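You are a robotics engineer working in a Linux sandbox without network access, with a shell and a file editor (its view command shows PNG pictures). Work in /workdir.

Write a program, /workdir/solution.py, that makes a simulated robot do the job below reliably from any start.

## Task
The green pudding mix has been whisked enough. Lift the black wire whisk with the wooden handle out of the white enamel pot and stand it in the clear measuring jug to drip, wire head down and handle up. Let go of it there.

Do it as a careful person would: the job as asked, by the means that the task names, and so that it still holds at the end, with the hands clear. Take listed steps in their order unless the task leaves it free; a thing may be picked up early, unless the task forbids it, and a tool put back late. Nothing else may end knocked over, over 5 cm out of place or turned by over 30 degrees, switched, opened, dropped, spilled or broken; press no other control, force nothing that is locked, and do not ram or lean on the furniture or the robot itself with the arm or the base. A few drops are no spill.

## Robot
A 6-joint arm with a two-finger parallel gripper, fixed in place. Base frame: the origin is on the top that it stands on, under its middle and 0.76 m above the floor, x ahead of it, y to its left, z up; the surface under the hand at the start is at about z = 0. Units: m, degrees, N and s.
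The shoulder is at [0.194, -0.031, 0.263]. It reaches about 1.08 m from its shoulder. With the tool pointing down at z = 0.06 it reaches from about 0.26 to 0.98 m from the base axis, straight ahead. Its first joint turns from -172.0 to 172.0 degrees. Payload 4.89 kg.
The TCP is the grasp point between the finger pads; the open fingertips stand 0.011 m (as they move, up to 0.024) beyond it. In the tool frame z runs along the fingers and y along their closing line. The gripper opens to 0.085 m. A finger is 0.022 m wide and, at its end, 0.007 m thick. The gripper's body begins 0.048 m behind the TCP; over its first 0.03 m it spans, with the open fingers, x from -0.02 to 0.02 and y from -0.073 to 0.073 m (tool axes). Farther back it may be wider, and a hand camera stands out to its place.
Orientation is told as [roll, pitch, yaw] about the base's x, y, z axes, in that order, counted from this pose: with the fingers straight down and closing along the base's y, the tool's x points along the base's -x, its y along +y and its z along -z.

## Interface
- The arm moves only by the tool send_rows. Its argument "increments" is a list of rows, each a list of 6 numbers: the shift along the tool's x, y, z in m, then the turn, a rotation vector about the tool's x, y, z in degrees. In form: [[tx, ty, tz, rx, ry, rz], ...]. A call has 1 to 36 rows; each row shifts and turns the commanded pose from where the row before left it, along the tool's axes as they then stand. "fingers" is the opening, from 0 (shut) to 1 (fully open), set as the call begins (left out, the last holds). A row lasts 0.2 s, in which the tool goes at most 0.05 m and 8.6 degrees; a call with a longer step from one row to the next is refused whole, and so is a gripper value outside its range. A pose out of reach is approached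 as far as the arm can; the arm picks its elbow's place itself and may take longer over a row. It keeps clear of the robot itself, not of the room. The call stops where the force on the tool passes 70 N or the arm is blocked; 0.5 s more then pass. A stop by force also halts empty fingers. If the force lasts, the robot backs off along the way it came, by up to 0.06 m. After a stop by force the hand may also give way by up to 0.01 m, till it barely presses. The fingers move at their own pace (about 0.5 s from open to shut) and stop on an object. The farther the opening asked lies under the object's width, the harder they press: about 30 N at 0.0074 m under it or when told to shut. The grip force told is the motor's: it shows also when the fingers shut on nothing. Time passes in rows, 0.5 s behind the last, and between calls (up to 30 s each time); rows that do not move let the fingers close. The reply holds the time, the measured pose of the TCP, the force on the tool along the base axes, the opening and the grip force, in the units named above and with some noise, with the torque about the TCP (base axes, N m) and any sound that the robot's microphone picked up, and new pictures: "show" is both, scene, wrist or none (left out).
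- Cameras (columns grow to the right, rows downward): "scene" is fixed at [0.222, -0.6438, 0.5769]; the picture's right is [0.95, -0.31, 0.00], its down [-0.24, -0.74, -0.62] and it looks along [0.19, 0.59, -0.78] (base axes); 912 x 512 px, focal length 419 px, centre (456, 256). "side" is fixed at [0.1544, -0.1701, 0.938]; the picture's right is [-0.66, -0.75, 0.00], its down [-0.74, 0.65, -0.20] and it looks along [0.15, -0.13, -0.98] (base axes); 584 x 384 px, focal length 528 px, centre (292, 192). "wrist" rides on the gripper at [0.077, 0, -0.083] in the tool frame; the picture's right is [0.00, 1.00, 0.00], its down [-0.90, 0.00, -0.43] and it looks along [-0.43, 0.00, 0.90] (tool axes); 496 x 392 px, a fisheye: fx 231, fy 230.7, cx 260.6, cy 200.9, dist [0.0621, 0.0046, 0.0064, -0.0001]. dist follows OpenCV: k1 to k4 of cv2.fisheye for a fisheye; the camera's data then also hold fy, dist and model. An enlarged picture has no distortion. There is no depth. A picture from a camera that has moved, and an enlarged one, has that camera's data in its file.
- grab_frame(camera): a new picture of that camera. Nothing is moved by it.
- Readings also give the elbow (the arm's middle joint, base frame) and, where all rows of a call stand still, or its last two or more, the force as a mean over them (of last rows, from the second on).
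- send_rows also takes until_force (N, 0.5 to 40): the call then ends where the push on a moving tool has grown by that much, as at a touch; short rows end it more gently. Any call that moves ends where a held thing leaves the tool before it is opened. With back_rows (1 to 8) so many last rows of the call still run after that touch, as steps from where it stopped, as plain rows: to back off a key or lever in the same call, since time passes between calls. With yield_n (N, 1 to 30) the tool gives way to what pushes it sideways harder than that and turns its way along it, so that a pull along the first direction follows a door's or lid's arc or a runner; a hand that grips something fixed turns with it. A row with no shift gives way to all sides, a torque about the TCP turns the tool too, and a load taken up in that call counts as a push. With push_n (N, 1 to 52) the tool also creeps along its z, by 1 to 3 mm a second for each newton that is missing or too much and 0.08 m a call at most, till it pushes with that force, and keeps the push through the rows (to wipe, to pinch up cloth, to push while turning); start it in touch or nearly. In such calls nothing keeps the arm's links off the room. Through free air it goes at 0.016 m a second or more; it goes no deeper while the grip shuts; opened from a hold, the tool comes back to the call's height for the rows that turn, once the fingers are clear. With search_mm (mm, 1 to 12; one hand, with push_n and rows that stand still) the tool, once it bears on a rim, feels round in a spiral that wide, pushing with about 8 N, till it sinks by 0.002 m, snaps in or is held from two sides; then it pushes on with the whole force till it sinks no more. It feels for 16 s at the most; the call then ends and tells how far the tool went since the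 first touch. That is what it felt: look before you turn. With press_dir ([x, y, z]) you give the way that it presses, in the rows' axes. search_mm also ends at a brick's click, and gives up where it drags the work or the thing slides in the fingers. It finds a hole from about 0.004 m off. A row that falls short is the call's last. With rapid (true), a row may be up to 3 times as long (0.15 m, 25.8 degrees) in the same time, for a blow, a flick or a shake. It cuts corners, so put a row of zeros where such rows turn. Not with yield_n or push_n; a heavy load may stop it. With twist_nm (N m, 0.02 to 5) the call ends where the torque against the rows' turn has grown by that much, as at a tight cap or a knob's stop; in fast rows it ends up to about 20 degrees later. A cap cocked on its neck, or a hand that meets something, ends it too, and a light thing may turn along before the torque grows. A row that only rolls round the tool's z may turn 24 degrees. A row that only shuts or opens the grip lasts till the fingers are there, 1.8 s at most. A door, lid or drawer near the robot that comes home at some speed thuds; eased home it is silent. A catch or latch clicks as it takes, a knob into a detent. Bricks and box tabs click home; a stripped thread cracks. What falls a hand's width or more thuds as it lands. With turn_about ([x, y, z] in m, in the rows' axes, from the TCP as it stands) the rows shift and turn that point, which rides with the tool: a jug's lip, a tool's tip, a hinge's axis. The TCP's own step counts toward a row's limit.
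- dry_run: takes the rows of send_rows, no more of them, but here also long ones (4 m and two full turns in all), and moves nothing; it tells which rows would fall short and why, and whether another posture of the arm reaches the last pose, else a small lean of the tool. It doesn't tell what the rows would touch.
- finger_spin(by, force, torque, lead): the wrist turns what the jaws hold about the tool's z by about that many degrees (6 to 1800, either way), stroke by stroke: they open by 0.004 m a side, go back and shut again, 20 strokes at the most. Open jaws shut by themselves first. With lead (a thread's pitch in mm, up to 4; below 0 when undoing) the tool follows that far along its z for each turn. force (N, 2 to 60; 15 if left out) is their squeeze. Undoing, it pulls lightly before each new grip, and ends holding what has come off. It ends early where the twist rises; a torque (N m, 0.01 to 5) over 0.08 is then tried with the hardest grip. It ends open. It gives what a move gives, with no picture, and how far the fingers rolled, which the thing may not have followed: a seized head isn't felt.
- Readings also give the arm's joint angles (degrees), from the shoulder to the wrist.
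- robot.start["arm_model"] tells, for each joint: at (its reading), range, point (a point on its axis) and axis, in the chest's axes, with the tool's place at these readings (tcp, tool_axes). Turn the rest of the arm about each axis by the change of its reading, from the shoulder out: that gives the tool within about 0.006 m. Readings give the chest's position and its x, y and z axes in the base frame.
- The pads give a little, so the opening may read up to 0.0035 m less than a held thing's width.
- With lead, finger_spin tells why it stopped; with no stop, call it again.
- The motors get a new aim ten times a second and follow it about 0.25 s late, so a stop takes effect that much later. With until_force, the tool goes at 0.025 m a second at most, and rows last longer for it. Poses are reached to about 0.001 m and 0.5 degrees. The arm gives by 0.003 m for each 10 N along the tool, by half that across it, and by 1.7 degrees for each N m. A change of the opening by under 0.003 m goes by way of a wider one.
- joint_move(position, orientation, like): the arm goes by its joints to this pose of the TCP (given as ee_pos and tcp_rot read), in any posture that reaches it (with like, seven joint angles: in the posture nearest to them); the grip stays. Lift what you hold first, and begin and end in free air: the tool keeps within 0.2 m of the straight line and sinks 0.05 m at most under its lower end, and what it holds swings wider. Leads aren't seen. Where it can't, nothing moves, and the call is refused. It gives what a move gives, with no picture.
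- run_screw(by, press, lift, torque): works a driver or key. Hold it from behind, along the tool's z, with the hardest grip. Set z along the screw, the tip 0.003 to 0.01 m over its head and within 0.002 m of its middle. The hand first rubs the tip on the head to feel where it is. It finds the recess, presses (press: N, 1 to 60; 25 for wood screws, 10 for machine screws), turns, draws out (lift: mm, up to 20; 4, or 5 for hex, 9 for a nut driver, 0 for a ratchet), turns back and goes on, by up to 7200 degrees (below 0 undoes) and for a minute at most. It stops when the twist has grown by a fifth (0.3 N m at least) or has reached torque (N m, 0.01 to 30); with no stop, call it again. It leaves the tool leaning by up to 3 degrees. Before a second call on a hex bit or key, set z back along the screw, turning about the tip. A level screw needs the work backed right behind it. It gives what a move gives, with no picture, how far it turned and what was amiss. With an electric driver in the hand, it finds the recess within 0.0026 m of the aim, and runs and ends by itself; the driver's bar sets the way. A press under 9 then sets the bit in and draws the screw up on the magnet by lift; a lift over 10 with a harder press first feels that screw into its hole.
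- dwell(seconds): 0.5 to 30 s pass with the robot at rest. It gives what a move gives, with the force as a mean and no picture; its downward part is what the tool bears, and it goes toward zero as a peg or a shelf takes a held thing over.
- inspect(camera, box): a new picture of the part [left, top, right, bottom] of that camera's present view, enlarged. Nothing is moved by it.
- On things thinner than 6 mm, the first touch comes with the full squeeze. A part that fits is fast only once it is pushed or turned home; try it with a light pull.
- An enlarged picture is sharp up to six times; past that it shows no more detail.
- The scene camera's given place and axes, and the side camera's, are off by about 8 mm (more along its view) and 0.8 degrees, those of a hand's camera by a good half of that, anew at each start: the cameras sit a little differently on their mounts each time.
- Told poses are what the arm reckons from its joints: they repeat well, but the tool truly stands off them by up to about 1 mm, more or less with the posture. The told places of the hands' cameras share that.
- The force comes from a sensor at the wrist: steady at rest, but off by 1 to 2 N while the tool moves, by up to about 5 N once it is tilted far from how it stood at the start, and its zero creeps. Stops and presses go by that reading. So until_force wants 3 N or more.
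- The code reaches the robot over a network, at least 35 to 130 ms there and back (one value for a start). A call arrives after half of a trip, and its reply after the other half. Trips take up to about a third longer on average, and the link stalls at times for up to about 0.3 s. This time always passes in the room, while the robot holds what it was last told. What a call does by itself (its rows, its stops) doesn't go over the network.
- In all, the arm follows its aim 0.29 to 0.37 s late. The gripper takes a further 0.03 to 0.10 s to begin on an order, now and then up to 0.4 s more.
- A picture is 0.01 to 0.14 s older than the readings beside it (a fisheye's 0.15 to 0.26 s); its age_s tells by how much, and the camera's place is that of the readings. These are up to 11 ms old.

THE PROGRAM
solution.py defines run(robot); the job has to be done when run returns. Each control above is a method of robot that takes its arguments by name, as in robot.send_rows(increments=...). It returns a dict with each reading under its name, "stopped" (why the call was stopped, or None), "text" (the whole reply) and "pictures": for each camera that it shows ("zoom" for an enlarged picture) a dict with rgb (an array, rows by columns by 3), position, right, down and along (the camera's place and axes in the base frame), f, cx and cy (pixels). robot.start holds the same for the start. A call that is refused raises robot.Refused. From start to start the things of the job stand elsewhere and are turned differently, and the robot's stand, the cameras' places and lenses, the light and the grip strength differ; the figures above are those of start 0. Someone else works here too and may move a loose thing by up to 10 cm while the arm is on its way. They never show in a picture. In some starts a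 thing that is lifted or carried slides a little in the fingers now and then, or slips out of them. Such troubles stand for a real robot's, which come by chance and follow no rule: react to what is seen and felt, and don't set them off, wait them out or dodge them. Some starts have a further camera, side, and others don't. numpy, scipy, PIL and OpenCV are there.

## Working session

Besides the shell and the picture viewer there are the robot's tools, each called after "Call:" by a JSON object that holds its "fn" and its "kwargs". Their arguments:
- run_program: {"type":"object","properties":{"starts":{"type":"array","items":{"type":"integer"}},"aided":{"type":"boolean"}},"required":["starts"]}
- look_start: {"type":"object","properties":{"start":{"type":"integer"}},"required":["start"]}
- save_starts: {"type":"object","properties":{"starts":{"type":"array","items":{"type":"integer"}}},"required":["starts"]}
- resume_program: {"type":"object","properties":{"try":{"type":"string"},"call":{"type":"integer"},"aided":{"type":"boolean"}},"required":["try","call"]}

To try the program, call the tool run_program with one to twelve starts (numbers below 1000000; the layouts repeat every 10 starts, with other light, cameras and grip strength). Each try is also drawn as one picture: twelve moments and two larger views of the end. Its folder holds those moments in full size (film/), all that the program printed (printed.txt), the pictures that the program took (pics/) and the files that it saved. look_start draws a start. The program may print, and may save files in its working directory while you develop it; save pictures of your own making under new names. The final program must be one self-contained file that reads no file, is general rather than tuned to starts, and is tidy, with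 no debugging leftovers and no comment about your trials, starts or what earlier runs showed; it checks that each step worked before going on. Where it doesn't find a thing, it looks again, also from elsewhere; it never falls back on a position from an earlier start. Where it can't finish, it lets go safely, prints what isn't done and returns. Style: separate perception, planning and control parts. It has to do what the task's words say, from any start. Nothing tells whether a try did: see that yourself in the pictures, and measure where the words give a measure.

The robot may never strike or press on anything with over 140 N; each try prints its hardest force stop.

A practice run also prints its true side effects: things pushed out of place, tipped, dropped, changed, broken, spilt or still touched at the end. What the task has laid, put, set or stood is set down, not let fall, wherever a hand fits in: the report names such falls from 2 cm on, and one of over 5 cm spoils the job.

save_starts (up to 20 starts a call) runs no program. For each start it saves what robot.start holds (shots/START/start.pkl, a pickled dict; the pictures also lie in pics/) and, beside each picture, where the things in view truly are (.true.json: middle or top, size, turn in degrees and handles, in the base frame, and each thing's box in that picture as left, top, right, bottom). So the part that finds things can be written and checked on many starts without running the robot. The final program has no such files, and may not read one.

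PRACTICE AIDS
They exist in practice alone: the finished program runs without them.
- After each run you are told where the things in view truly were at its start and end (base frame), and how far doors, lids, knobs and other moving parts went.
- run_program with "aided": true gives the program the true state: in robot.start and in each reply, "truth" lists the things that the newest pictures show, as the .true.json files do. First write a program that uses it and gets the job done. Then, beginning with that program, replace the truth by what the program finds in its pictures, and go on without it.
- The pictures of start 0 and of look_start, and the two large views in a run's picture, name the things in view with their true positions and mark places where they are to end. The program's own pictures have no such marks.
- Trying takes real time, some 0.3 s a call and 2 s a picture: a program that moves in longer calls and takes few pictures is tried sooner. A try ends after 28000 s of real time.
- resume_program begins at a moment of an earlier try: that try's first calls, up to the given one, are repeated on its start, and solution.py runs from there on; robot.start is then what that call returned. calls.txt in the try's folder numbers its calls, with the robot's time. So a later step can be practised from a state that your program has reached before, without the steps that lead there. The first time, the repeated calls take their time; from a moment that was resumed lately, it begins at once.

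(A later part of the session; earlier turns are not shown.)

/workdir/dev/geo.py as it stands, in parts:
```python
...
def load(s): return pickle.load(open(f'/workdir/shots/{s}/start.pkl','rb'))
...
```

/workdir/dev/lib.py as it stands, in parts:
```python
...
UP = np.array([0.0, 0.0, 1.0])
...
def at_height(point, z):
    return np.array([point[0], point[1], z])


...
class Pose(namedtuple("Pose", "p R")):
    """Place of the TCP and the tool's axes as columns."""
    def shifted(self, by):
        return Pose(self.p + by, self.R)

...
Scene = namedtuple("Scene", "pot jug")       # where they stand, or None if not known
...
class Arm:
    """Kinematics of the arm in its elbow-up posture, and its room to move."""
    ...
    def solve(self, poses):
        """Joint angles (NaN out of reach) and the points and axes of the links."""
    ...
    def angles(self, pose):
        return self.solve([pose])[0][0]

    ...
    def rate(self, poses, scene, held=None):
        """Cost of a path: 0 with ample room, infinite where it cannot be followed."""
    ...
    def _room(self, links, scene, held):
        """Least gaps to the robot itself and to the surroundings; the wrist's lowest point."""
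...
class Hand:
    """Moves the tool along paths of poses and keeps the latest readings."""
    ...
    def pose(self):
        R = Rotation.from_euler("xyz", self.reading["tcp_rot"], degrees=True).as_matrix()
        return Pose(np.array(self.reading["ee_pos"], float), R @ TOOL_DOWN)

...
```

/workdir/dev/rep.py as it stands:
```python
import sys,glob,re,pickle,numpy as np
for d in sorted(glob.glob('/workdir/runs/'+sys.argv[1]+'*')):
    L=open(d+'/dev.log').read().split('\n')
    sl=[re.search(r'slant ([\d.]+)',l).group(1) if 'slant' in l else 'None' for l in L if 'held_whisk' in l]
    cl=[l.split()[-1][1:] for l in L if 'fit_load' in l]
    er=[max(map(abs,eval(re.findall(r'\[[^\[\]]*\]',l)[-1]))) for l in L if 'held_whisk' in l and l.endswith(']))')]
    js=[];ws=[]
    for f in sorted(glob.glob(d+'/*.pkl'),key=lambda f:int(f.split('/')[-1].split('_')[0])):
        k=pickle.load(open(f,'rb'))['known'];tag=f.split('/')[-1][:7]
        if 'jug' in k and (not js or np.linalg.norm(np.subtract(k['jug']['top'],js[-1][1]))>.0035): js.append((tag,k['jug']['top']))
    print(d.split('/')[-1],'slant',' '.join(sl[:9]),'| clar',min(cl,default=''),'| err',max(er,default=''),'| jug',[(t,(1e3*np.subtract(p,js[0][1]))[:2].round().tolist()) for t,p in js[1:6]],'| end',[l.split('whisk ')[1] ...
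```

Call:
{"fn": "run_program", "kwargs": {"starts": [1200,2311,3422,4533,5644,6755,7866,8977,9088,10199,31415,271828]}}

```text
start 1200: the program ran to its end; ended at 70 s after 39 calls; force stops 0; side effects: none; picture: runs/010_start1200/film.png
truly, at the start (base frame, m): whisk middle [0.326, -0.075, 0.083], turned -112.0 degrees; jug top [0.242, -0.437, 0.004], turned -94.0 degrees; measuring jug middle [0.241, -0.452, 0.073], turned -94.0 degrees; lid middle [0.455, -0.745, 0.194], turned -115.0 degrees; kitchen scale middle [0.24, -0.735, 0.009], turned -90.0 degrees; coconut milk bottle middle [0.455, -0.745, 0.099], turned -115.0 degrees; dial middle [0.535, -0.62, 0.048], turned to 0.0 degrees (shut 0.0, open 355.0); kitchen timer middle [0.535, -0.62, 0.017], turned -90.0 degrees; kitchen scale tare button middle [0.154, -0.79, 0.019], slid to -0.0 (shut 0.0, open 0.002); red pudding cup middle [0.572, -0.388, 0.023], turned -56.0 degrees; long life milk carton middle [0.67, -0.545, 0.102], turned -90.0 degrees
truly, at the end (base frame, m): whisk middle [0.208, -0.454, 0.141], turned -152.0 degrees; jug top [0.242, -0.437, 0.004], turned -94.0 degrees; measuring jug middle [0.241, -0.451, 0.073], turned -94.0 degrees; lid middle [0.455, -0.745, 0.194], turned -115.0 degrees
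truly, parts that move: dial turns from 0 (shut) to 355 (open) degrees: 0 at the start, 0 to 0 on the way, 0 at the end; kitchen scale tare button slides from 0 (shut) to 2 (open) mm: -0 at the start, -0 to -0 on the way, -0 at the end; agar box flap turns from 0 (shut) to 150 (open) degrees: -0 at the start, -0 to -0 on the way, -0 at the end; agar box flap turns from 0 (shut) to 150 (open) degrees: -0 at the start, -0 to -0 on the way, -0 at the end; agar box flap turns from 0 (shut) to 150 (open) degrees: 110 at the start, 110 to 110 on the way, 110 at the end
Done: the whisk stands in the jug, head down, and the hand is clear.

start 2311: the program ran to its end; ended at 76 s after 39 calls; force stops 0; side effects: none; picture: runs/010_start2311/film.png
truly, at the start (base frame, m): whisk middle [0.532, 0.245, 0.083], turned -157.0 degrees; jug top [0.281, 0.285, 0.004], turned -135.0 degrees; enamel pot middle [0.588, 0.295, 0.046], turned -135.0 degrees; measuring jug middle [0.27, 0.275, 0.073], turned -135.0 degrees; spoon middle [0.475, 0.444, 0.009], turned -132.0 degrees
truly, at the end (base frame, m): whisk middle [0.284, 0.247, 0.136], turned -86.0 degrees; jug top [0.281, 0.285, 0.004], turned -135.0 degrees; measuring jug middle [0.27, 0.275, 0.073], turned -135.0 degrees; spoon middle [0.475, 0.444, 0.009], turned -132.0 degrees; enamel pot middle [0.588, 0.295, 0.046], turned -135.0 degrees
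Done: the whisk stands in the jug, head down, and the hand is clear.

start 3422: the program ran to its end; ended at 76 s after 39 calls; force stops 0; side effects: none; picture: runs/010_start3422/film.png
truly, at the start (base frame, m): whisk middle [0.517, 0.261, 0.083], turned -157.0 degrees; jug top [0.265, 0.301, 0.004], turned -135.0 degrees; measuring jug middle [0.255, 0.29, 0.073], turned -135.0 degrees; spoon middle [0.46, 0.46, 0.009], turned -132.0 degrees; enamel pot middle [0.572, 0.311, 0.046], turned -135.0 degrees
truly, at the end (base frame, m): whisk middle [0.266, 0.262, 0.14], turned -88.0 degrees; jug top [0.265, 0.301, 0.004], turned -135.0 degrees; measuring jug middle [0.255, 0.291, 0.073], turned -135.0 degrees; spoon middle [0.46, 0.46, 0.009], turned -132.0 degrees
Done: the whisk stands in the jug, head down, and the hand is clear.

start 4533: the program ran to its end; ended at 65 s after 39 calls; force stops 0; side effects: none; picture: runs/010_start4533/film.png
truly, at the start (base frame, m): whisk middle [0.448, 0.013, 0.083], turned -67.0 degrees; jug top [0.577, -0.215, 0.004], turned -131.0 degrees; lid middle [0.484, 0.364, 0.087], turned -33.0 degrees; pandan essence bottle middle [0.484, 0.364, 0.045], turned -33.0 degrees; yellow pudding cup middle [0.546, 0.263, 0.023], turned -45.0 degrees; agar box flap middle [0.563, 0.436, 0.092], turned to 110.0 degrees (shut 0.0, open 150.0); enamel pot middle [0.399, 0.068, 0.046], turned -45.0 degrees; agar box flap middle [0.357, 0.442, 0.075], turned to -0.0 degrees (shut 0.0, open 150.0); orange pudding cup middle [0.615, 0.199, 0.023], turned -28.0 degrees; empty agar box middle [0.548, 0.421, 0.038], turned -45.0 degrees; lid middle [0.484, 0.484, 0.064], turned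 -45.0 degrees; box of agar powder middle [0.359, 0.444, 0.038], turned -45.0 degrees; blue pudding cup middle [0.634, 0.322, 0.023], turned 6.0 degrees; lid middle [0.392, 0.548, 0.119], turned -45.0 degrees; salt jar middle [0.484, 0.484, 0.034], turned -45.0 degrees; white pudding cup middle [0.697, 0.253, 0.023], turned 23.0 degrees
truly, at the end (base frame, m): whisk middle [0.585, -0.252, 0.136], turned -79.0 degrees; jug top [0.577, -0.215, 0.004], turned -131.0 degrees; measuring jug middle [0.567, -0.226, 0.073], turned -131.0 degrees; lid middle [0.849, -0.205, 0.194], turned -70.0 degrees; kitchen scale middle [0.689, -0.35, 0.009], turned -45.0 degrees; coconut milk bottle middle [0.849, -0.205, 0.099], turned -70.0 degrees; kitchen scale tare button middle [0.668, -0.45, 0.019], slid to -0.0 (shut 0.0, open 0.002)
truly, parts that move: agar box flap turns from 0 (shut) to 150 (open) degrees: 110 at the start, 110 to 110 on the way, 110 at the end; agar box flap turns from 0 (shut) to 150 (open) degrees: -0 at the start, -0 to -0 on the way, -0 at the end; dial turns from 0 (shut) to 355 (open) degrees: 0 at the start, 0 to 0 on the way, 0 at the end; kitchen scale tare button slides from 0 (shut) to 2 (open) mm: -0 at the start, -0 to -0 on the way, -0 at the end
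Done: the whisk stands in the jug, head down, and the hand is clear.

start 5644: the program ran to its end; ended at 86 s after 43 calls; force stops 0; side effects: none; picture: runs/010_start5644/film.png
truly, at the start (base frame, m): whisk middle [0.199, -0.579, 0.083], turned 113.0 degrees; jug top [0.079, -0.286, 0.004], turned -8.0 degrees; orange pudding cup middle [-0.12, -0.694, 0.023], turned 152.0 degrees; red pudding cup middle [-0.184, -0.625, 0.023], turned 169.0 degrees; yellow pudding cup middle [-0.051, -0.758, 0.023], turned 135.0 degrees; measuring jug middle [0.094, -0.288, 0.073], turned -8.0 degrees; enamel pot middle [0.248, -0.634, 0.046], turned 135.0 degrees; lid middle [0.011, -0.859, 0.087], turned 147.0 degrees; white pudding cup middle [-0.202, -0.748, 0.023], turned -157.0 degrees; long life milk carton middle [-0.364, -0.583, 0.102], turned 135.0 degrees; purple pudding cup middle [-0.272, -0.684, 0.023], turned -140.0 degrees; pandan essence bottle middle [0.011, -0.859, 0.045], turned 147.0 degrees; dial middle [-0.322, -0.435, 0.048], turned to 0.0 degrees (shut 0.0, open 355.0); blue pudding cup middle [-0.139, -0.817, 0.023], turned -174.0 degrees; lid middle [-0.354, -0.29, 0.194], turned 110.0 degrees; kitchen timer middle [-0.322, -0.435, 0.017], turned 135.0 degrees
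truly, at the end (base frame, m): whisk middle [0.073, -0.248, 0.14], turned 96.0 degrees; jug top [0.079, -0.286, 0.004], turned -8.0 degrees; measuring jug middle [0.094, -0.288, 0.073], turned -8.0 degrees
truly, parts that move: dial turns from 0 (shut) to 355 (open) degrees: 0 at the start, 0 to 0 on the way, 0 at the end
Done: the whisk stands in the jug, head down, and the hand is clear.

start 6755: the program ran to its end; ended at 83 s after 40 calls; force stops 0; side effects: none; picture: runs/010_start6755/film.png
truly, at the start (base frame, m): whisk middle [0.234, -0.695, 0.083], turned 113.0 degrees; jug top [0.129, -0.337, 0.004], turned -130.0 degrees; lid middle [0.011, -0.859, 0.087], turned 147.0 degrees; agar box flap middle [-0.068, -0.931, 0.092], turned to 110.0 degrees (shut 0.0, open 150.0); yellow pudding cup middle [-0.051, -0.758, 0.023], turned 135.0 degrees; blue pudding cup middle [-0.139, -0.817, 0.023], turned -174.0 degrees; orange pudding cup middle [-0.12, -0.694, 0.023], turned 152.0 degrees; pandan essence bottle middle [0.011, -0.859, 0.045], turned 147.0 degrees; white pudding cup middle [-0.202, -0.748, 0.023], turned -157.0 degrees; empty agar box middle [-0.053, -0.916, 0.038], turned 135.0 degrees; red pudding cup middle [-0.184, -0.625, 0.023], turned 169.0 degrees; lid middle [0.011, -0.979, 0.064], turned 135.0 degrees; purple pudding cup middle [-0.272, -0.684, 0.023], turned -140.0 degrees; lid middle [-0.364, -0.583, 0.201], turned 135.0 degrees; salt jar middle [0.011, -0.979, 0.034], turned 135.0 degrees; agar box flap middle [0.138, -0.937, 0.075], turned to -0.0 degrees (shut 0.0, open 150.0)
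truly, at the end (base frame, m): whisk middle [0.111, -0.304, 0.138], turned 122.0 degrees; jug top [0.129, -0.337, 0.004], turned -130.0 degrees; measuring jug middle [0.12, -0.349, 0.073], turned -130.0 degrees
truly, parts that move: agar box flap turns from 0 (shut) to 150 (open) degrees: 110 at the start, 110 to 110 on the way, 110 at the end; agar box flap turns from 0 (shut) to 150 (open) degrees: -0 at the start, -0 to -0 on the way, -0 at the end; agar box flap turns from 0 (shut) to 150 (open) degrees: -0 at the start, -0 to -0 on the way, -0 at the end
Done: the whisk stands in the jug, head down, and the hand is clear.

start 7866: the program ran to its end; ended at 69 s after 39 calls; force stops 0; side effects: none; picture: runs/010_start7866/film.png
truly, at the start (base frame, m): whisk middle [0.672, 0.211, 0.083], turned -157.0 degrees; jug top [0.43, 0.007, 0.004], turned 145.0 degrees; spoon middle [0.614, 0.41, 0.009], turned -132.0 degrees; measuring jug middle [0.418, 0.015, 0.073], turned 145.0 degrees; enamel pot middle [0.727, 0.26, 0.046], turned -135.0 degrees
truly, at the end (base frame, m): whisk middle [0.393, -0.003, 0.141], turned -164.0 degrees; jug top [0.431, 0.007, 0.004], turned 145.0 degrees; measuring jug middle [0.419, 0.015, 0.073], turned 145.0 degrees; lid middle [0.29, -0.353, 0.194], turned -160.0 degrees; lid middle [0.583, -0.364, 0.201], turned -135.0 degrees; red pudding cup middle [0.625, -0.184, 0.023], turned -101.0 degrees
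truly, parts that move: agar box flap turns from 0 (shut) to 150 (open) degrees: -0 at the start, -0 to -0 on the way, -0 at the end; dial turns from 0 (shut) to 355 (open) degrees: 0 at the start, 0 to 0 on the way, 0 at the end; agar box flap turns from 0 (shut) to 150 (open) degrees: -0 at the start, -0 to -0 on the way, -0 at the end; agar box flap turns from 0 (shut) to 150 (open) degrees: 110 at the start, 110 to 110 on the way, 110 at the end
Done: the whisk stands in the jug, head down, and the hand is clear.

start 8977: the program ran to its end; ended at 51 s after 73 calls; force stops 0; side effects: none; picture: runs/010_start8977/film.png
truly, at the start (base frame, m): whisk middle [0.219, -0.559, 0.083], turned 113.0 degrees; jug top [0.141, -0.285, 0.004], turned -131.0 degrees; white pudding cup middle [-0.202, -0.748, 0.023], turned -157.0 degrees; lid middle [-0.364, -0.583, 0.201], turned 135.0 degrees; purple pudding cup middle [-0.272, -0.684, 0.023], turned -140.0 degrees; blue pudding cup middle [-0.139, -0.817, 0.023], turned -174.0 degrees; orange pudding cup middle [-0.12, -0.694, 0.023], turned 152.0 degrees; red pudding cup middle [-0.184, -0.625, 0.023], turned 169.0 degrees; long life milk carton middle [-0.364, -0.583, 0.102], turned 135.0 degrees; yellow pudding cup middle [-0.051, -0.758, 0.023], turned 135.0 degrees; agar box flap middle [-0.068, -0.931, 0.092], turned to 110.0 degrees (shut 0.0, open 150.0); lid middle [0.011, -0.859, 0.087], turned 147.0 degrees; empty agar box middle [-0.053, -0.916, 0.038], turned 135.0 degrees; pandan essence bottle middle [0.011, -0.859, 0.045], turned 147.0 degrees; lid middle [0.011, -0.979, 0.064], turned 135.0 degrees; salt jar middle [0.011, -0.979, 0.034], turned 135.0 degrees
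truly, at the end (base frame, m): whisk middle [0.219, -0.559, 0.083], turned 113.0 degrees; jug top [0.141, -0.285, 0.004], turned -131.0 degrees; lid middle [-0.364, -0.583, 0.201], turned 135.0 degrees; white pudding cup middle [-0.202, -0.748, 0.023], turned -157.0 degrees; purple pudding cup middle [-0.272, -0.684, 0.023], turned -140.0 degrees; blue pudding cup middle [-0.139, -0.817, 0.023], turned -174.0 degrees; orange pudding cup middle [-0.12, -0.694, 0.023], turned 152.0 degrees; red pudding cup middle [-0.184, -0.625, 0.023], turned 169.0 degrees; long life milk carton middle [-0.364, -0.583, 0.102], turned 135.0 degrees; agar box flap middle [-0.068, -0.931, 0.092], turned to 110.0 degrees (shut 0.0, open 150.0); yellow pudding cup middle [-0.051, -0.758, 0.023], turned 135.0 degrees; lid middle [0.011, -0.859, 0.087], turned 147.0 degrees; empty agar box middle [-0.053, -0.916, 0.038], turned 135.0 degrees; pandan essence bottle middle [0.011, -0.859, 0.045], turned 147.0 degrees; lid middle [0.011, -0.979, 0.064], turned 135.0 degrees; salt jar middle [0.011, -0.979, 0.034], turned 135.0 degrees
truly, parts that move: agar box flap turns from 0 (shut) to 150 (open) degrees: 110 at the start, 110 to 110 on the way, 110 at the end
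Setback: the whisk is not to be seen.
Setback: the whisk is not to be seen.
Setback: the whisk is not to be seen.
Setback: the whisk is not to be seen.
Setback: the whisk is not to be seen.
Setback: the whisk is not to be seen.
Setback: the whisk is not to be seen.
Setback: the whisk is not to be seen.
Not done: the whisk has not been stood in the jug.

start 9088: the program ran to its end; ended at 76 s after 37 calls; force stops 0; side effects: none; picture: runs/010_start9088/film.png
truly, at the start (base frame, m): whisk middle [0.499, 0.279, 0.083], turned -157.0 degrees; jug top [0.296, 0.133, 0.004], turned -126.0 degrees; orange pudding cup middle [0.694, -0.12, 0.023], turned -118.0 degrees; yellow pudding cup middle [0.758, -0.051, 0.023], turned -135.0 degrees; lid middle [0.859, 0.011, 0.087], turned -123.0 degrees; red pudding cup middle [0.625, -0.184, 0.023], turned -101.0 degrees; pandan essence bottle middle [0.859, 0.011, 0.045], turned -123.0 degrees; measuring jug middle [0.287, 0.121, 0.073], turned -126.0 degrees; enamel pot middle [0.554, 0.328, 0.046], turned -135.0 degrees; lid middle [0.583, -0.364, 0.201], turned -135.0 degrees; white pudding cup middle [0.748, -0.202, 0.023], turned -67.0 degrees; blue pudding cup middle [0.817, -0.138, 0.023], turned -84.0 degrees; agar box flap middle [0.931, -0.068, 0.092], turned to 110.0 degrees (shut 0.0, open 150.0); agar box flap middle [0.937, 0.138, 0.075], turned to -0.0 degrees (shut 0.0, open 150.0); purple pudding cup middle [0.685, -0.271, 0.023], turned -50.0 degrees
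truly, at the end (base frame, m): whisk middle [0.275, 0.102, 0.136], turned -123.0 degrees; jug top [0.296, 0.134, 0.004], turned -126.0 degrees; measuring jug middle [0.288, 0.122, 0.073], turned -126.0 degrees
truly, parts that move: agar box flap turns from 0 (shut) to 150 (open) degrees: 110 at the start, 110 to 110 on the way, 110 at the end; agar box flap turns from 0 (shut) to 150 (open) degrees: -0 at the start, -0 to -0 on the way, -0 at the end
Done: the whisk stands in the jug, head down, and the hand is clear.

start 10199: the program ran to its end; ended at 85 s after 44 calls; force stops 0; side effects: none; picture: runs/010_start10199/film.png
truly, at the start (base frame, m): whisk middle [0.15, 0.383, 0.083], turned -22.0 degrees; measuring jug middle [0.513, 0.179, 0.073], turned -119.0 degrees; kitchen scale middle [0.735, 0.24, 0.009], turned 0.0 degrees; lid middle [0.745, 0.455, 0.194], turned -25.0 degrees; kitchen scale tare button middle [0.79, 0.154, 0.019], slid to -0.0 (shut 0.0, open 0.002); dial middle [0.62, 0.535, 0.048], turned to 0.0 degrees (shut 0.0, open 355.0); coconut milk bottle middle [0.745, 0.455, 0.099], turned -25.0 degrees; red pudding cup middle [0.388, 0.572, 0.023], turned 34.0 degrees; kitchen timer middle [0.62, 0.535, 0.017], turned 0.0 degrees; spoon middle [0.05, 0.202, 0.009], turned 3.0 degrees
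truly, at the end (base frame, m): whisk middle [0.555, 0.174, 0.141], turned -32.0 degrees; measuring jug middle [0.512, 0.18, 0.073], turned -120.0 degrees; lid middle [0.745, 0.455, 0.194], turned -25.0 degrees; kitchen scale middle [0.735, 0.24, 0.009], turned 0.0 degrees; kitchen scale tare button middle [0.79, 0.154, 0.019], slid to -0.0 (shut 0.0, open 0.002); coconut milk bottle middle [0.745, 0.455, 0.099], turned -25.0 degrees
truly, parts that move: kitchen scale tare button slides from 0 (shut) to 2 (open) mm: -0 at the start, -0 to -0 on the way, -0 at the end; dial turns from 0 (shut) to 355 (open) degrees: 0 at the start, 0 to 0 on the way, 0 at the end; agar box flap turns from 0 (shut) to 150 (open) degrees: 110 at the start, 110 to 110 on the way, 110 at the end; agar box flap turns from 0 (shut) to 150 (open) degrees: -0 at the start, -0 to -0 on the way, -0 at the end; agar box flap turns from 0 (shut) to 150 (open) degrees: -0 at the start, -0 to -0 on the way, -0 at the end
Done: the whisk stands in the jug, head down, and the hand is clear.

start 31415: the program ran to its end; ended at 82 s after 40 calls; force stops 0; side effects: none; picture: runs/010_start31415/film.png
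truly, at the start (base frame, m): whisk middle [0.234, -0.695, 0.083], turned 113.0 degrees; jug top [0.129, -0.337, 0.004], turned -130.0 degrees; measuring jug middle [0.12, -0.348, 0.073], turned -130.0 degrees; enamel pot middle [0.284, -0.75, 0.046], turned 135.0 degrees; spoon middle [0.433, -0.638, 0.009], turned 138.0 degrees
truly, at the end (base frame, m): whisk middle [0.092, -0.329, 0.136], turned 167.0 degrees; jug top [0.13, -0.338, 0.004], turned -130.0 degrees; measuring jug middle [0.12, -0.349, 0.073], turned -130.0 degrees
truly, parts that move: agar box flap turns from 0 (shut) to 150 (open) degrees: -0 at the start, -0 to -0 on the way, -0 at the end
Done: the whisk stands in the jug, head down, and the hand is clear.

start 271828: the program ran to its end; ended at 70 s after 36 calls; force stops 0; side effects: none; picture: runs/010_start271828/film.png
truly, at the start (base frame, m): whisk middle [0.499, 0.279, 0.083], turned -157.0 degrees; jug top [0.296, 0.133, 0.004], turned -126.0 degrees; measuring jug middle [0.287, 0.121, 0.073], turned -126.0 degrees; enamel pot middle [0.554, 0.328, 0.046], turned -135.0 degrees; orange pudding cup middle [0.694, -0.12, 0.023], turned -118.0 degrees; red pudding cup middle [0.625, -0.184, 0.023], turned -101.0 degrees; yellow pudding cup middle [0.758, -0.051, 0.023], turned -135.0 degrees
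truly, at the end (base frame, m): whisk middle [0.266, 0.106, 0.147], turned -138.0 degrees; jug top [0.296, 0.133, 0.004], turned -126.0 degrees; measuring jug middle [0.287, 0.122, 0.073], turned -126.0 degrees
Done: the whisk stands in the jug, head down, and the hand is clear.
```

```bash
cd /workdir/runs/010_start8977; head -30 dev.log; ls | head -20; cd ..; python3 ../dev/rep.py 010
```

```text
  move rise 7 t 1.4 [-0.2067, -0.7483, 0.2559] F [0.3, -0.2, 0.0] gap 0.0853  
01 mount_offset 0.1s [-2.1, 0.3, 4.2]
03 sight_whisk 0.3s ('elev 36.3', None, None)
  move find_whisk 7 t 3.0 [-0.2066, -0.7483, 0.2557] F [0.1, -0.3, 0.0] gap 0.0853  
  move find_whisk 7 t 3.9 [-0.2067, -0.7483, 0.2557] F [0.2, -0.3, 0.0] gap 0.0853  
  move find_whisk 7 t 4.8 [-0.2066, -0.7483, 0.2557] F [0.0, 0.0, -0.1] gap 0.0853  
  move find_whisk 7 t 5.8 [-0.2067, -0.7483, 0.2557] F [0.1, -0.1, 0.2] gap 0.0853  
  move find_whisk 7 t 6.7 [-0.2066, -0.7483, 0.2557] F [-0.1, -0.3, 0.0] gap 0.0853  
PRINT Setback: the whisk is not to be seen.
  move rise 7 t 7.6 [-0.2067, -0.7483, 0.2557] F [-0.1, -0.1, -0.2] gap 0.0853  
04 mount_offset 0.2s [-2.1, 0.3, 4.2]
06 sight_whisk 0.3s ('elev 33.3', None, None)
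  move find_whisk 7 t 9.3 [-0.2067, -0.7483, 0.2557] F [0.3, 0.0, -0.1] gap 0.0853  
  move find_whisk 7 t 10.3 [-0.2066, -0.7483, 0.2557] F [-0.1, -0.3, 0.0] gap 0.0853  
  move find_whisk 7 t 11.2 [-0.2066, -0.7483, 0.2557] F [0.1, 0.0, 0.1] gap 0.0853  
  move find_whisk 7 t 12.2 [-0.2067, -0.7483, 0.2557] F [-0.1, -0.1, 0.2] gap 0.0853  
  move find_whisk 7 t 13.1 [-0.2066, -0.7483, 0.2557] F [-0.1, -0.2, 0.0] gap 0.0853  
PRINT Setback: the whisk is not to be seen.
  move rise 7 t 14.0 [-0.2067, -0.7483, 0.2557] F [0.2, -0.1, -0.1] gap 0.0853  
07 mount_offset 0.4s [-2.1, 0.3, 4.2]
09 sight_whisk 0.3s ('elev 36.3', None, None)
  move find_whisk 7 t 15.9 [-0.2066, -0.7483, 0.2557] F [0.2, -0.2, -0.3] gap 0.0853  
  move find_whisk 7 t 16.9 [-0.2067, -0.7483, 0.2557] F [0.2, -0.1, -0.1] gap 0.0853  
  move find_whisk 7 t 17.8 [-0.2066, -0.7483, 0.2557] F [0.1, -0.3, -0.1] gap 0.0853  
  move find_whisk 7 t 18.7 [-0.2067, -0.7483, 0.2557] F [0.0, -0.3, -0.1] gap 0.0853  
  move find_whisk 7 t 19.6 [-0.2066, -0.7483, 0.2557] F [0.2, -0.3, 0.0] gap 0.0853  
PRINT Setback: the whisk is not to be seen.
  move rise 7 t 20.5 [-0.2066, -0.7483, 0.2557] F [0.0, -0.4, 0.0] gap 0.0853  
12 sight_whisk 0.3s ('elev 36.3', None, None)
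  move find_whisk 7 t 22.0 [-0.2066, -0.7483, 0.2557] F [0.2, -0.1, -0.1] gap 0.0853  
00_start.pkl
01_find_whisk_wrist.pkl
02_find_whisk_scene.pkl
03_find_whisk_side.pkl
04_find_whisk_wrist.pkl
05_find_whisk_scene.pkl
06_find_whisk_side.pkl
07_find_whisk_wrist.pkl
08_find_whisk_scene.pkl
09_find_whisk_side.pkl
10_find_whisk_wrist.pkl
11_find_whisk_scene.pkl
12_find_whisk_side.pkl
13_find_whisk_wrist.pkl
14_find_whisk_scene.pkl
15_find_whisk_side.pkl
16_find_whisk_wrist.pkl
17_find_whisk_scene.pkl
18_find_whisk_side.pkl
19_find_whisk_wrist.pkl
010_start10199 slant 25.2 25.2 25.5 25.4 25.5 | clar .15 | err  | jug [] | end ["('elev 79.0',"] []
010_start1200 slant 22.4 19.2 19.3 19.2 19.1 | clar .11 | err  | jug [] | end ["('elev 58.9',"] []
010_start2311 slant 36.8 36.9 36.7 36.8 36.7 | clar .16 | err  | jug [] | end ["('elev 59.8',"] []
010_start271828 slant 31.5 31.6 31.7 31.6 31.7 | clar .11 | err  | jug [] | end ["('elev 79.2',"] []
010_start31415 slant 32.1 32.2 32.1 32.1 31.9 | clar .12 | err  | jug [] | end ["('elev 63.5',"] []
010_start3422 slant 35.0 35.1 35.1 35.1 34.9 | clar .14 | err  | jug [] | end ["('elev 63.2',"] []
010_start4533 slant 27.4 25.5 25.7 25.7 25.7 | clar .16 | err  | jug [] | end ["('elev 59.7',"] []
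010_start5644 slant 41.0 41.0 41.0 41.0 40.9 | clar .15 | err  | jug [] | end ["('elev 61.2',"] []
010_start6755 slant 35.5 35.6 35.7 35.9 35.7 | clar .09 | err  | jug [] | end ["('elev 60.5',"] []
010_start7866 slant 35.3 35.9 35.5 35.8 35.5 | clar .18 | err  | jug [] | end ["('elev 58.0',"] []
010_start8977 slant  | clar  | err  | jug [] | end [] ['Setback: the whisk is not to be seen.', 'Setback: the whisk is not to be seen.', 'Setback: the whisk is not to be seen.', 'Setback: the whisk is not to be seen.', 'Setback: the whisk is not to be seen.', 'Setback: the whisk is not to be seen.', 'Setback: the whisk is not to be seen.', 'Setback: the whisk is not to be seen.', 'Not done: the whisk has not been stood in the jug.']
010_start9088 slant 35.8 35.9 36.1 35.9 35.9 | clar .15 | err  | jug [] | end ["('elev 56.1',"] []
```

View /workdir/runs/010_start8977/film.png

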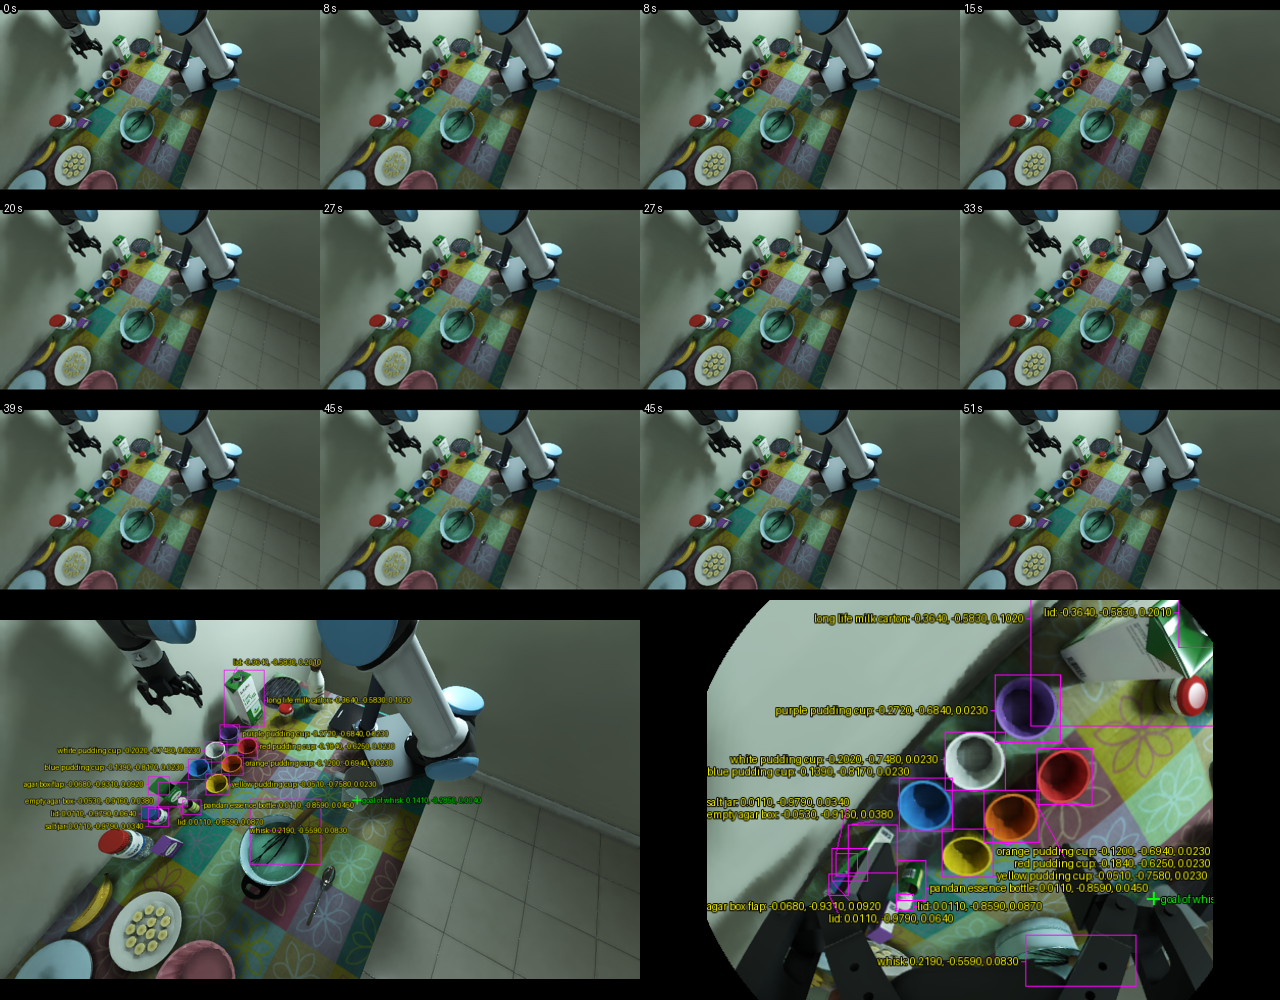

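```bash
cd /workdir/dev; cat > t_s1.py <<'E'
import pickle,numpy as np,sys
from lib import *
np.set_printoptions(precision=3,suppress=True,linewidth=160)
s=pickle.load(open('/workdir/runs/010_start8977/00_start.pkl','rb'))
print(s['text'][:1500]); print(s['arm_model'])
class R: start=s
h=Hand(R); a=Arm(s)
print(a.angles(h.pose), a.low, a.high, a.rate([h.pose],Scene(None,None)))
print(a.angles(h.pose.shifted(0.064*UP)))
q,l=a.solve([h.pose]); print(a._room(l,Scene(None,None),None))
E
python3 t_s1.py; head -12 ../runs/010_start8977/calls.txt | cut -c1-400
```

```text
time: 0.0
ee_pos: [-0.2063, -0.7488, 0.2403]
tcp_rot: [-0.1, 0.0, 0.1]
wrist_force: [0.0, 0.0, 0.0]
moment: [0.0, 0.0, 0.0]
finger_gap: 0.0853
finger_force: 0.0
joint angles: [-119.3, 44.8, 0.0, 57.3, 102.2, 90.0, -119.4]
elbow: [-0.0808, -0.265, 0.5638]
chest position: [0.0, -0.0001, 0.2629]
chest axes: [[1.0, 0.0, 0.0], [0.0, 1.0, 0.0], [0.0, 0.0, 1.0]]
{'at': [-119.3, 44.84, 0.0, 57.28, 102.18, 89.99, -119.39], 'range': [[-170.0, 170.0], [-95.0, 112.0], [0.0, 0.0], [2.0, 164.0], [-66.0, 273.0], [-170.0, 170.0], [-175.0, 175.0]], 'point': [[0.06, 0.0, 0.0], [0.1803, -0.0675, 0.0], [0.1803, -0.0675, 0.0], [-0.0806, -0.2647, 0.3014], [-0.2681, -0.599, 0.2191], [-0.1574, -0.6611, 0.2191], [-0.2064, -0.7485, 0.1193]], 'axis': [[0.0, 0.0, 1.0], [0.872, -0.4894, 0.0], [0.0, 0.0, 0.0], [0.872, -0.4894, 0.0], [-0.872, 0.4894, 0.0], [0.4894, 0.872, -0.0012], [-0.0004, -0.0011, -1.0]], 'slides': [False, False, False, False, False, False, False], 'tcp': [-0.2064, -0.7486, -0.0228], 'tool_axes': [[-1.0, -0.0015, 0.0004], [-0.0015, 1.0, -0.0011], [-0.0004, -0.0011, -1.0]]}
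[-119.301   44.817   57.29   102.194   89.951 -119.401] [-170.  -95.    2.  -66. -170. -175.] [170. 112. 164. 273. 170. 175.] inf
[-119.301   43.341   50.439   93.867   89.951 -119.401]
(np.float64(-0.005740543778163201), np.float64(0.26521265742736944), np.float64(0.43512524789002444))
1 1.4 s send_rows
2 1.4 s grab_frame
3 1.7 s grab_frame
4 1.8 s grab_frame
5 3.0 s send_rows
6 3.9 s send_rows
7 4.8 s send_rows
8 5.8 s send_rows
9 6.7 s send_rows
10 7.6 s send_rows
11 7.7 s grab_frame
12 8.0 s grab_frame
```

```bash
cd /workdir/dev; cat > t_s2.py <<'E'
import pickle,numpy as np,sys,glob,re
from lib import *
np.set_printoptions(precision=3,suppress=True,linewidth=160)
S={}
for f in glob.glob('/workdir/shots/*/start.pkl'): S[int(f.split('/')[-2])]=f
for f in glob.glob('/workdir/runs/*/00_start.pkl'): S[int(f.split('start')[1][:-4])]=f
for n in sorted(S,key=lambda n:(n%10,n)):
    s=pickle.load(open(S[n],'rb'))
    class R: start=s
    h=Hand(R); a=Arm(s)
    up=Pose(at_height(h.pose.p,max(.32,h.pose.p[2])),h.pose.R)
    q,l=a.solve([h.pose,up]); room=a._room(l,Scene(None,None),None)
    print(n,h.pose.p,q[0].round(),'%.2f'%a.rate([h.pose,up],Scene(None,None)),np.array(room),list(s['pictures'])[2:])
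E
python3 t_s2.py
```

```text
0 [ 0.092 -0.453  0.259] [-103.   -1.  120.  118.   90. -103.] 0.00 [0.077 0.248 0.454] ['side']
10 [ 0.265 -0.558  0.29 ] [-83.  15.  96. 111.  90. -83.] 0.00 [0.079 0.315 0.485] ['side']
20 [ 0.523 -0.194  0.32 ] [-38.   2. 107. 109.  90. -38.] 0.00 [0.103 0.345 0.515] ['side']
40 [ 0.606 -0.194  0.248] [-33.  16. 102. 118.  90. -33.] 0.00 [0.103 0.273 0.443] ['side']
50 [ 0.154 -0.611  0.323] [-94.  17.  88. 105.  90. -94.] 0.00 [0.054 0.348 0.518] ['side']
100 [ 0.234 -0.365  0.272] [-84. -10. 125. 115.  90. -84.] 0.00 [0.103 0.224 0.467] ['side']
110 [ 0.427 -0.134  0.285] [-40. -13. 125. 113.  90. -40.] 0.00 [0.103 0.292 0.48 ] ['side']
1200 [ 0.28  -0.536  0.277] [-81.  14.  99. 113.  90. -81.] 0.00 [0.085 0.302 0.472] ['side']
1 [0.383 0.367 0.228] [ 33.   6. 118. 123.  90.  33.] 0.00 [0.103 0.253 0.424] ['side']
11 [0.412 0.288 0.293] [ 22.  -3. 116. 113.  90.  22.] 0.00 [0.103 0.318 0.488] ['side']
21 [0.61  0.21  0.333] [  8.  13.  92. 105.  90.   8.] 0.00 [0.103 0.358 0.528] ['side']
41 [0.608 0.021 0.226] [-12.  14. 108. 122.  90. -12.] 0.00 [0.103 0.251 0.421] ['side']
51 [0.342 0.342 0.267] [ 33.  -4. 121. 117.  90.  33.] 0.00 [0.089 0.291 0.462] ['side']
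101 [0.239 0.401 0.275] [ 48.  -5. 120. 116.  90.  48.] 0.00 [0.082 0.286 0.47 ] ['side']
111 [0.551 0.328 0.238] [ 21.  18. 101. 119.  90.  21.] 0.00 [0.103 0.263 0.432] ['side']
2311 [0.466 0.269 0.292] [ 18.   1. 112. 113.  90.  18.] 0.00 [0.103 0.317 0.487] ['side']
2 [0.569 0.073 0.296] [ -7.   5. 108. 112.  90.  -7.] 0.00 [0.103 0.321 0.491] ['side']
12 [ 0.523 -0.096  0.266] [-28.   1. 117. 117.  90. -28.] 0.00 [0.103 0.291 0.461] ['side']
42 [0.23  0.438 0.283] [ 52.  -1. 115. 115.  90.  52.] 0.00 [0.103 0.308 0.478] ['side']
52 [0.399 0.329 0.321] [ 28.  -3. 111. 109.  90.  28.] 0.00 [0.103 0.346 0.516] ['side']
102 [0.5   0.123 0.306] [ -1.  -4. 115. 111.  90.  -1.] 0.00 [0.103 0.331 0.501] ['side']
112 [0.281 0.404 0.302] [ 44.  -3. 115. 112.  90.  44.] 0.00 [0.103 0.32  0.497] ['side']
3422 [0.369 0.326 0.3  ] [ 29.  -5. 116. 112.  90.  29.] 0.00 [0.096 0.322 0.495] ['side']
3 [0.385 0.227 0.285] [ 15. -12. 125. 113.  90.  15.] 0.00 [0.064 0.279 0.48 ] ['side']
13 [ 0.568 -0.306  0.324] [-44.  14.  92. 106.  90. -44.] 0.00 [0.103 0.349 0.519] ['side']
43 [ 0.34  -0.37   0.292] [-70.  -2. 115. 113.  90. -70.] 0.00 [0.103 0.29  0.487] ['side']
53 [ 0.359 -0.497  0.327] [-72.  12.  94. 106.  90. -72.] 0.00 [0.102 0.352 0.522] ['side']
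103 [ 0.41  -0.492  0.237] [-67.  20.  98. 118.  90. -67.] 0.00 [0.103 0.262 0.432] ['side']
113 [ 0.301 -0.327  0.298] [-73. -11. 122. 111.  90. -73.] 0.00 [0.103 0.263 0.493] ['side']
4533 [0.442 0.236 0.277] [ 14.  -3. 119. 115.  90.  14.] 0.00 [0.102 0.302 0.472] ['side']
4 [ 0.434 -0.318  0.309] [-56.   1. 110. 110.  90. -56.] 0.00 [0.103 0.328 0.504] ['side']
14 [ 0.474 -0.43   0.316] [-59.  15.  93. 107.  90. -59.] 0.00 [0.103 0.341 0.511] ['side']
24 [ 0.738 -0.051  0.156] [-16.  34.  89. 124.  90. -16.] 0.00 [0.103 0.181 0.351] ['side']
44 [ 0.738 -0.05   0.156] [-16.  34.  89. 124.  90. -16.] 0.00 [0.103 0.181 0.351] ['side']
54 [ 0.738 -0.05   0.156] [-16.  34.  89. 124.  90. -16.] 0.00 [0.103 0.181 0.351] ['side']
104 [-0.006 -0.522  0.333] [-112.    4.  102.  107.   90. -112.] 0.00 [0.103 0.349 0.528] ['side']
114 [ 0.738 -0.051  0.155] [-16.  34.  89. 124.  90. -16.] 0.00 [0.103 0.18  0.35 ] ['side']
5644 [-0.013 -0.542  0.316] [-112.    8.  101.  109.   90. -112.] 0.00 [0.08  0.341 0.511] ['side']
5 [ 0.18  -0.408  0.316] [-92.  -9. 118. 109.  90. -92.] 0.00 [0.094 0.271 0.511] ['side']
15 [ 0.138 -0.428  0.32 ] [-98.  -8. 116. 108.  90. -98.] 0.00 [0.08  0.284 0.515] ['side']
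45 [ 0.741 -0.04   0.155] [-15.  35.  89. 123.  90. -15.] 0.00 [0.103 0.18  0.35 ] ['side']
55 [-0.019 -0.56   0.314] [-112.   11.   98.  109.   90. -112.] 0.00 [0.063 0.339 0.509] ['side']
105 [-0.074 -0.772  0.307] [-110.   42.   53.   95.   90. -110.] 1.85 [0.011 0.332 0.502] ['side']
115 [ 0.475 -0.261  0.249] [-48.   4. 116. 120.  90. -48.] 0.00 [0.103 0.274 0.444] ['side']
6755 [-0.097 -0.77   0.274] [-111.   42.   56.   99.   90. -111.] 2.33 [0.006 0.299 0.469] ['side']
31415 [ 0.236 -0.524  0.312] [-85.   9. 100. 109.  90. -85.] 0.00 [0.094 0.337 0.507] ['side']
6 [0.437 0.017 0.283] [-18. -15. 127. 112.  90. -18.] 0.00 [0.103 0.296 0.478] ['side']
16 [0.343 0.362 0.233] [ 35.   1. 122. 123.  90.  35.] 0.00 [0.103 0.257 0.428] ['side']
46 [0.415 0.259 0.254] [ 18.  -3. 122. 119.  90.  18.] 0.00 [0.092 0.279 0.449] ['side']
56 [0.441 0.058 0.311] [-12. -15. 123. 108.  90. -12.] 0.00 [0.103 0.321 0.506] ['side']
106 [0.344 0.27  0.293] [ 23. -13. 124. 111.  90.  23.] 0.00 [0.049 0.283 0.488] ['side']
116 [0.424 0.373 0.286] [ 31.   6. 108. 114.  90.  31.] 0.00 [0.103 0.311 0.481] ['side']
7866 [0.409 0.32  0.313] [ 26.  -2. 112. 110.  90.  26.] 0.00 [0.103 0.338 0.508] ['side']
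7 [-0.078 -0.772  0.259] [-110.   43.   58.  101.   90. -110.] 1.94 [0.01  0.283 0.454] ['side']
17 [-0.2   -0.75   0.234] [-119.   45.   58.  103.   90. -119.] inf [-0.013  0.259  0.429] ['side']
27 [ 0.203 -0.403  0.32 ] [-89.  -9. 117. 108.  90. -89.] 0.00 [0.103 0.276 0.515] ['side']
47 [ 0.011 -0.606  0.327] [-107.   16.   89.  105.   90. -107.] 0.22 [0.036 0.352 0.522] ['side']
57 [ 0.065 -0.636  0.303] [-102.   20.   87.  107.   90. -102.] 0.63 [0.027 0.328 0.498] ['side']
107 [-0.012 -0.625  0.326] [-109.   19.   86.  104.   90. -109.] 1.10 [0.02  0.351 0.521] ['side']
117 [ 0.453 -0.183  0.314] [-43.  -8. 117. 109.  90. -43.] 0.00 [0.103 0.331 0.509] ['side']
8977 [-0.206 -0.749  0.24 ] [-119.   45.   57.  102.   90. -119.] inf [-0.013  0.265  0.435] ['side']
8 [0.448 0.154 0.281] [  3.  -8. 123. 114.  90.   3.] 0.00 [0.092 0.302 0.476] ['side']
18 [0.469 0.187 0.272] [  7.  -3. 119. 116.  90.   7.] 0.00 [0.103 0.297 0.467] ['side']
38 [ 0.635 -0.046  0.303] [-18.  13.  97. 110.  90. -18.] 0.00 [0.103 0.328 0.498] ['side']
48 [0.299 0.406 0.277] [ 43.  -0. 116. 116.  90.  43.] 0.00 [0.103 0.302 0.472] ['side']
58 [ 0.573 -0.021  0.257] [-17.   7. 111. 118.  90. -17.] 0.00 [0.103 0.282 0.452] ['side']
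108 [0.472 0.134 0.248] [ -0.  -4. 124. 120.  90.  -0.] 0.00 [0.103 0.273 0.443] ['side']
9088 [0.589 0.033 0.331] [-11.   5. 102. 107.  90. -11.] 0.00 [0.103 0.356 0.526] ['side']
271828 [0.46  0.094 0.321] [ -6. -12. 119. 107.  90.  -6.] 0.00 [0.101 0.34  0.516] ['side']
9 [-0.018  0.565  0.328] [ 84.  11.  96. 107.  90.  84.] 0.00 [0.097 0.353 0.523] ['side']
19 [0.398 0.384 0.269] [ 33.   6. 111. 117.  90.  33.] 0.00 [0.103 0.294 0.464] ['side']
29 [0.308 0.349 0.313] [ 36.  -9. 118. 109.  90.  37.] 0.00 [0.072 0.31  0.508] ['side']
49 [0.438 0.231 0.23 ] [ 14.  -1. 124. 123.  90.  14.] 0.00 [0.097 0.255 0.425] ['side']
59 [0.414 0.213 0.268] [ 12.  -8. 125. 116.  90.  12.] 0.00 [0.078 0.277 0.463] ['side']
109 [0.043 0.44  0.238] [ 75.  -2. 124. 122.  90.  74.] 0.00 [0.068 0.263 0.433] ['side']
10199 [0.449 0.209 0.235] [ 11.  -1. 124. 122.  90.  11.] 0.00 [0.099 0.26  0.431] ['side']
```

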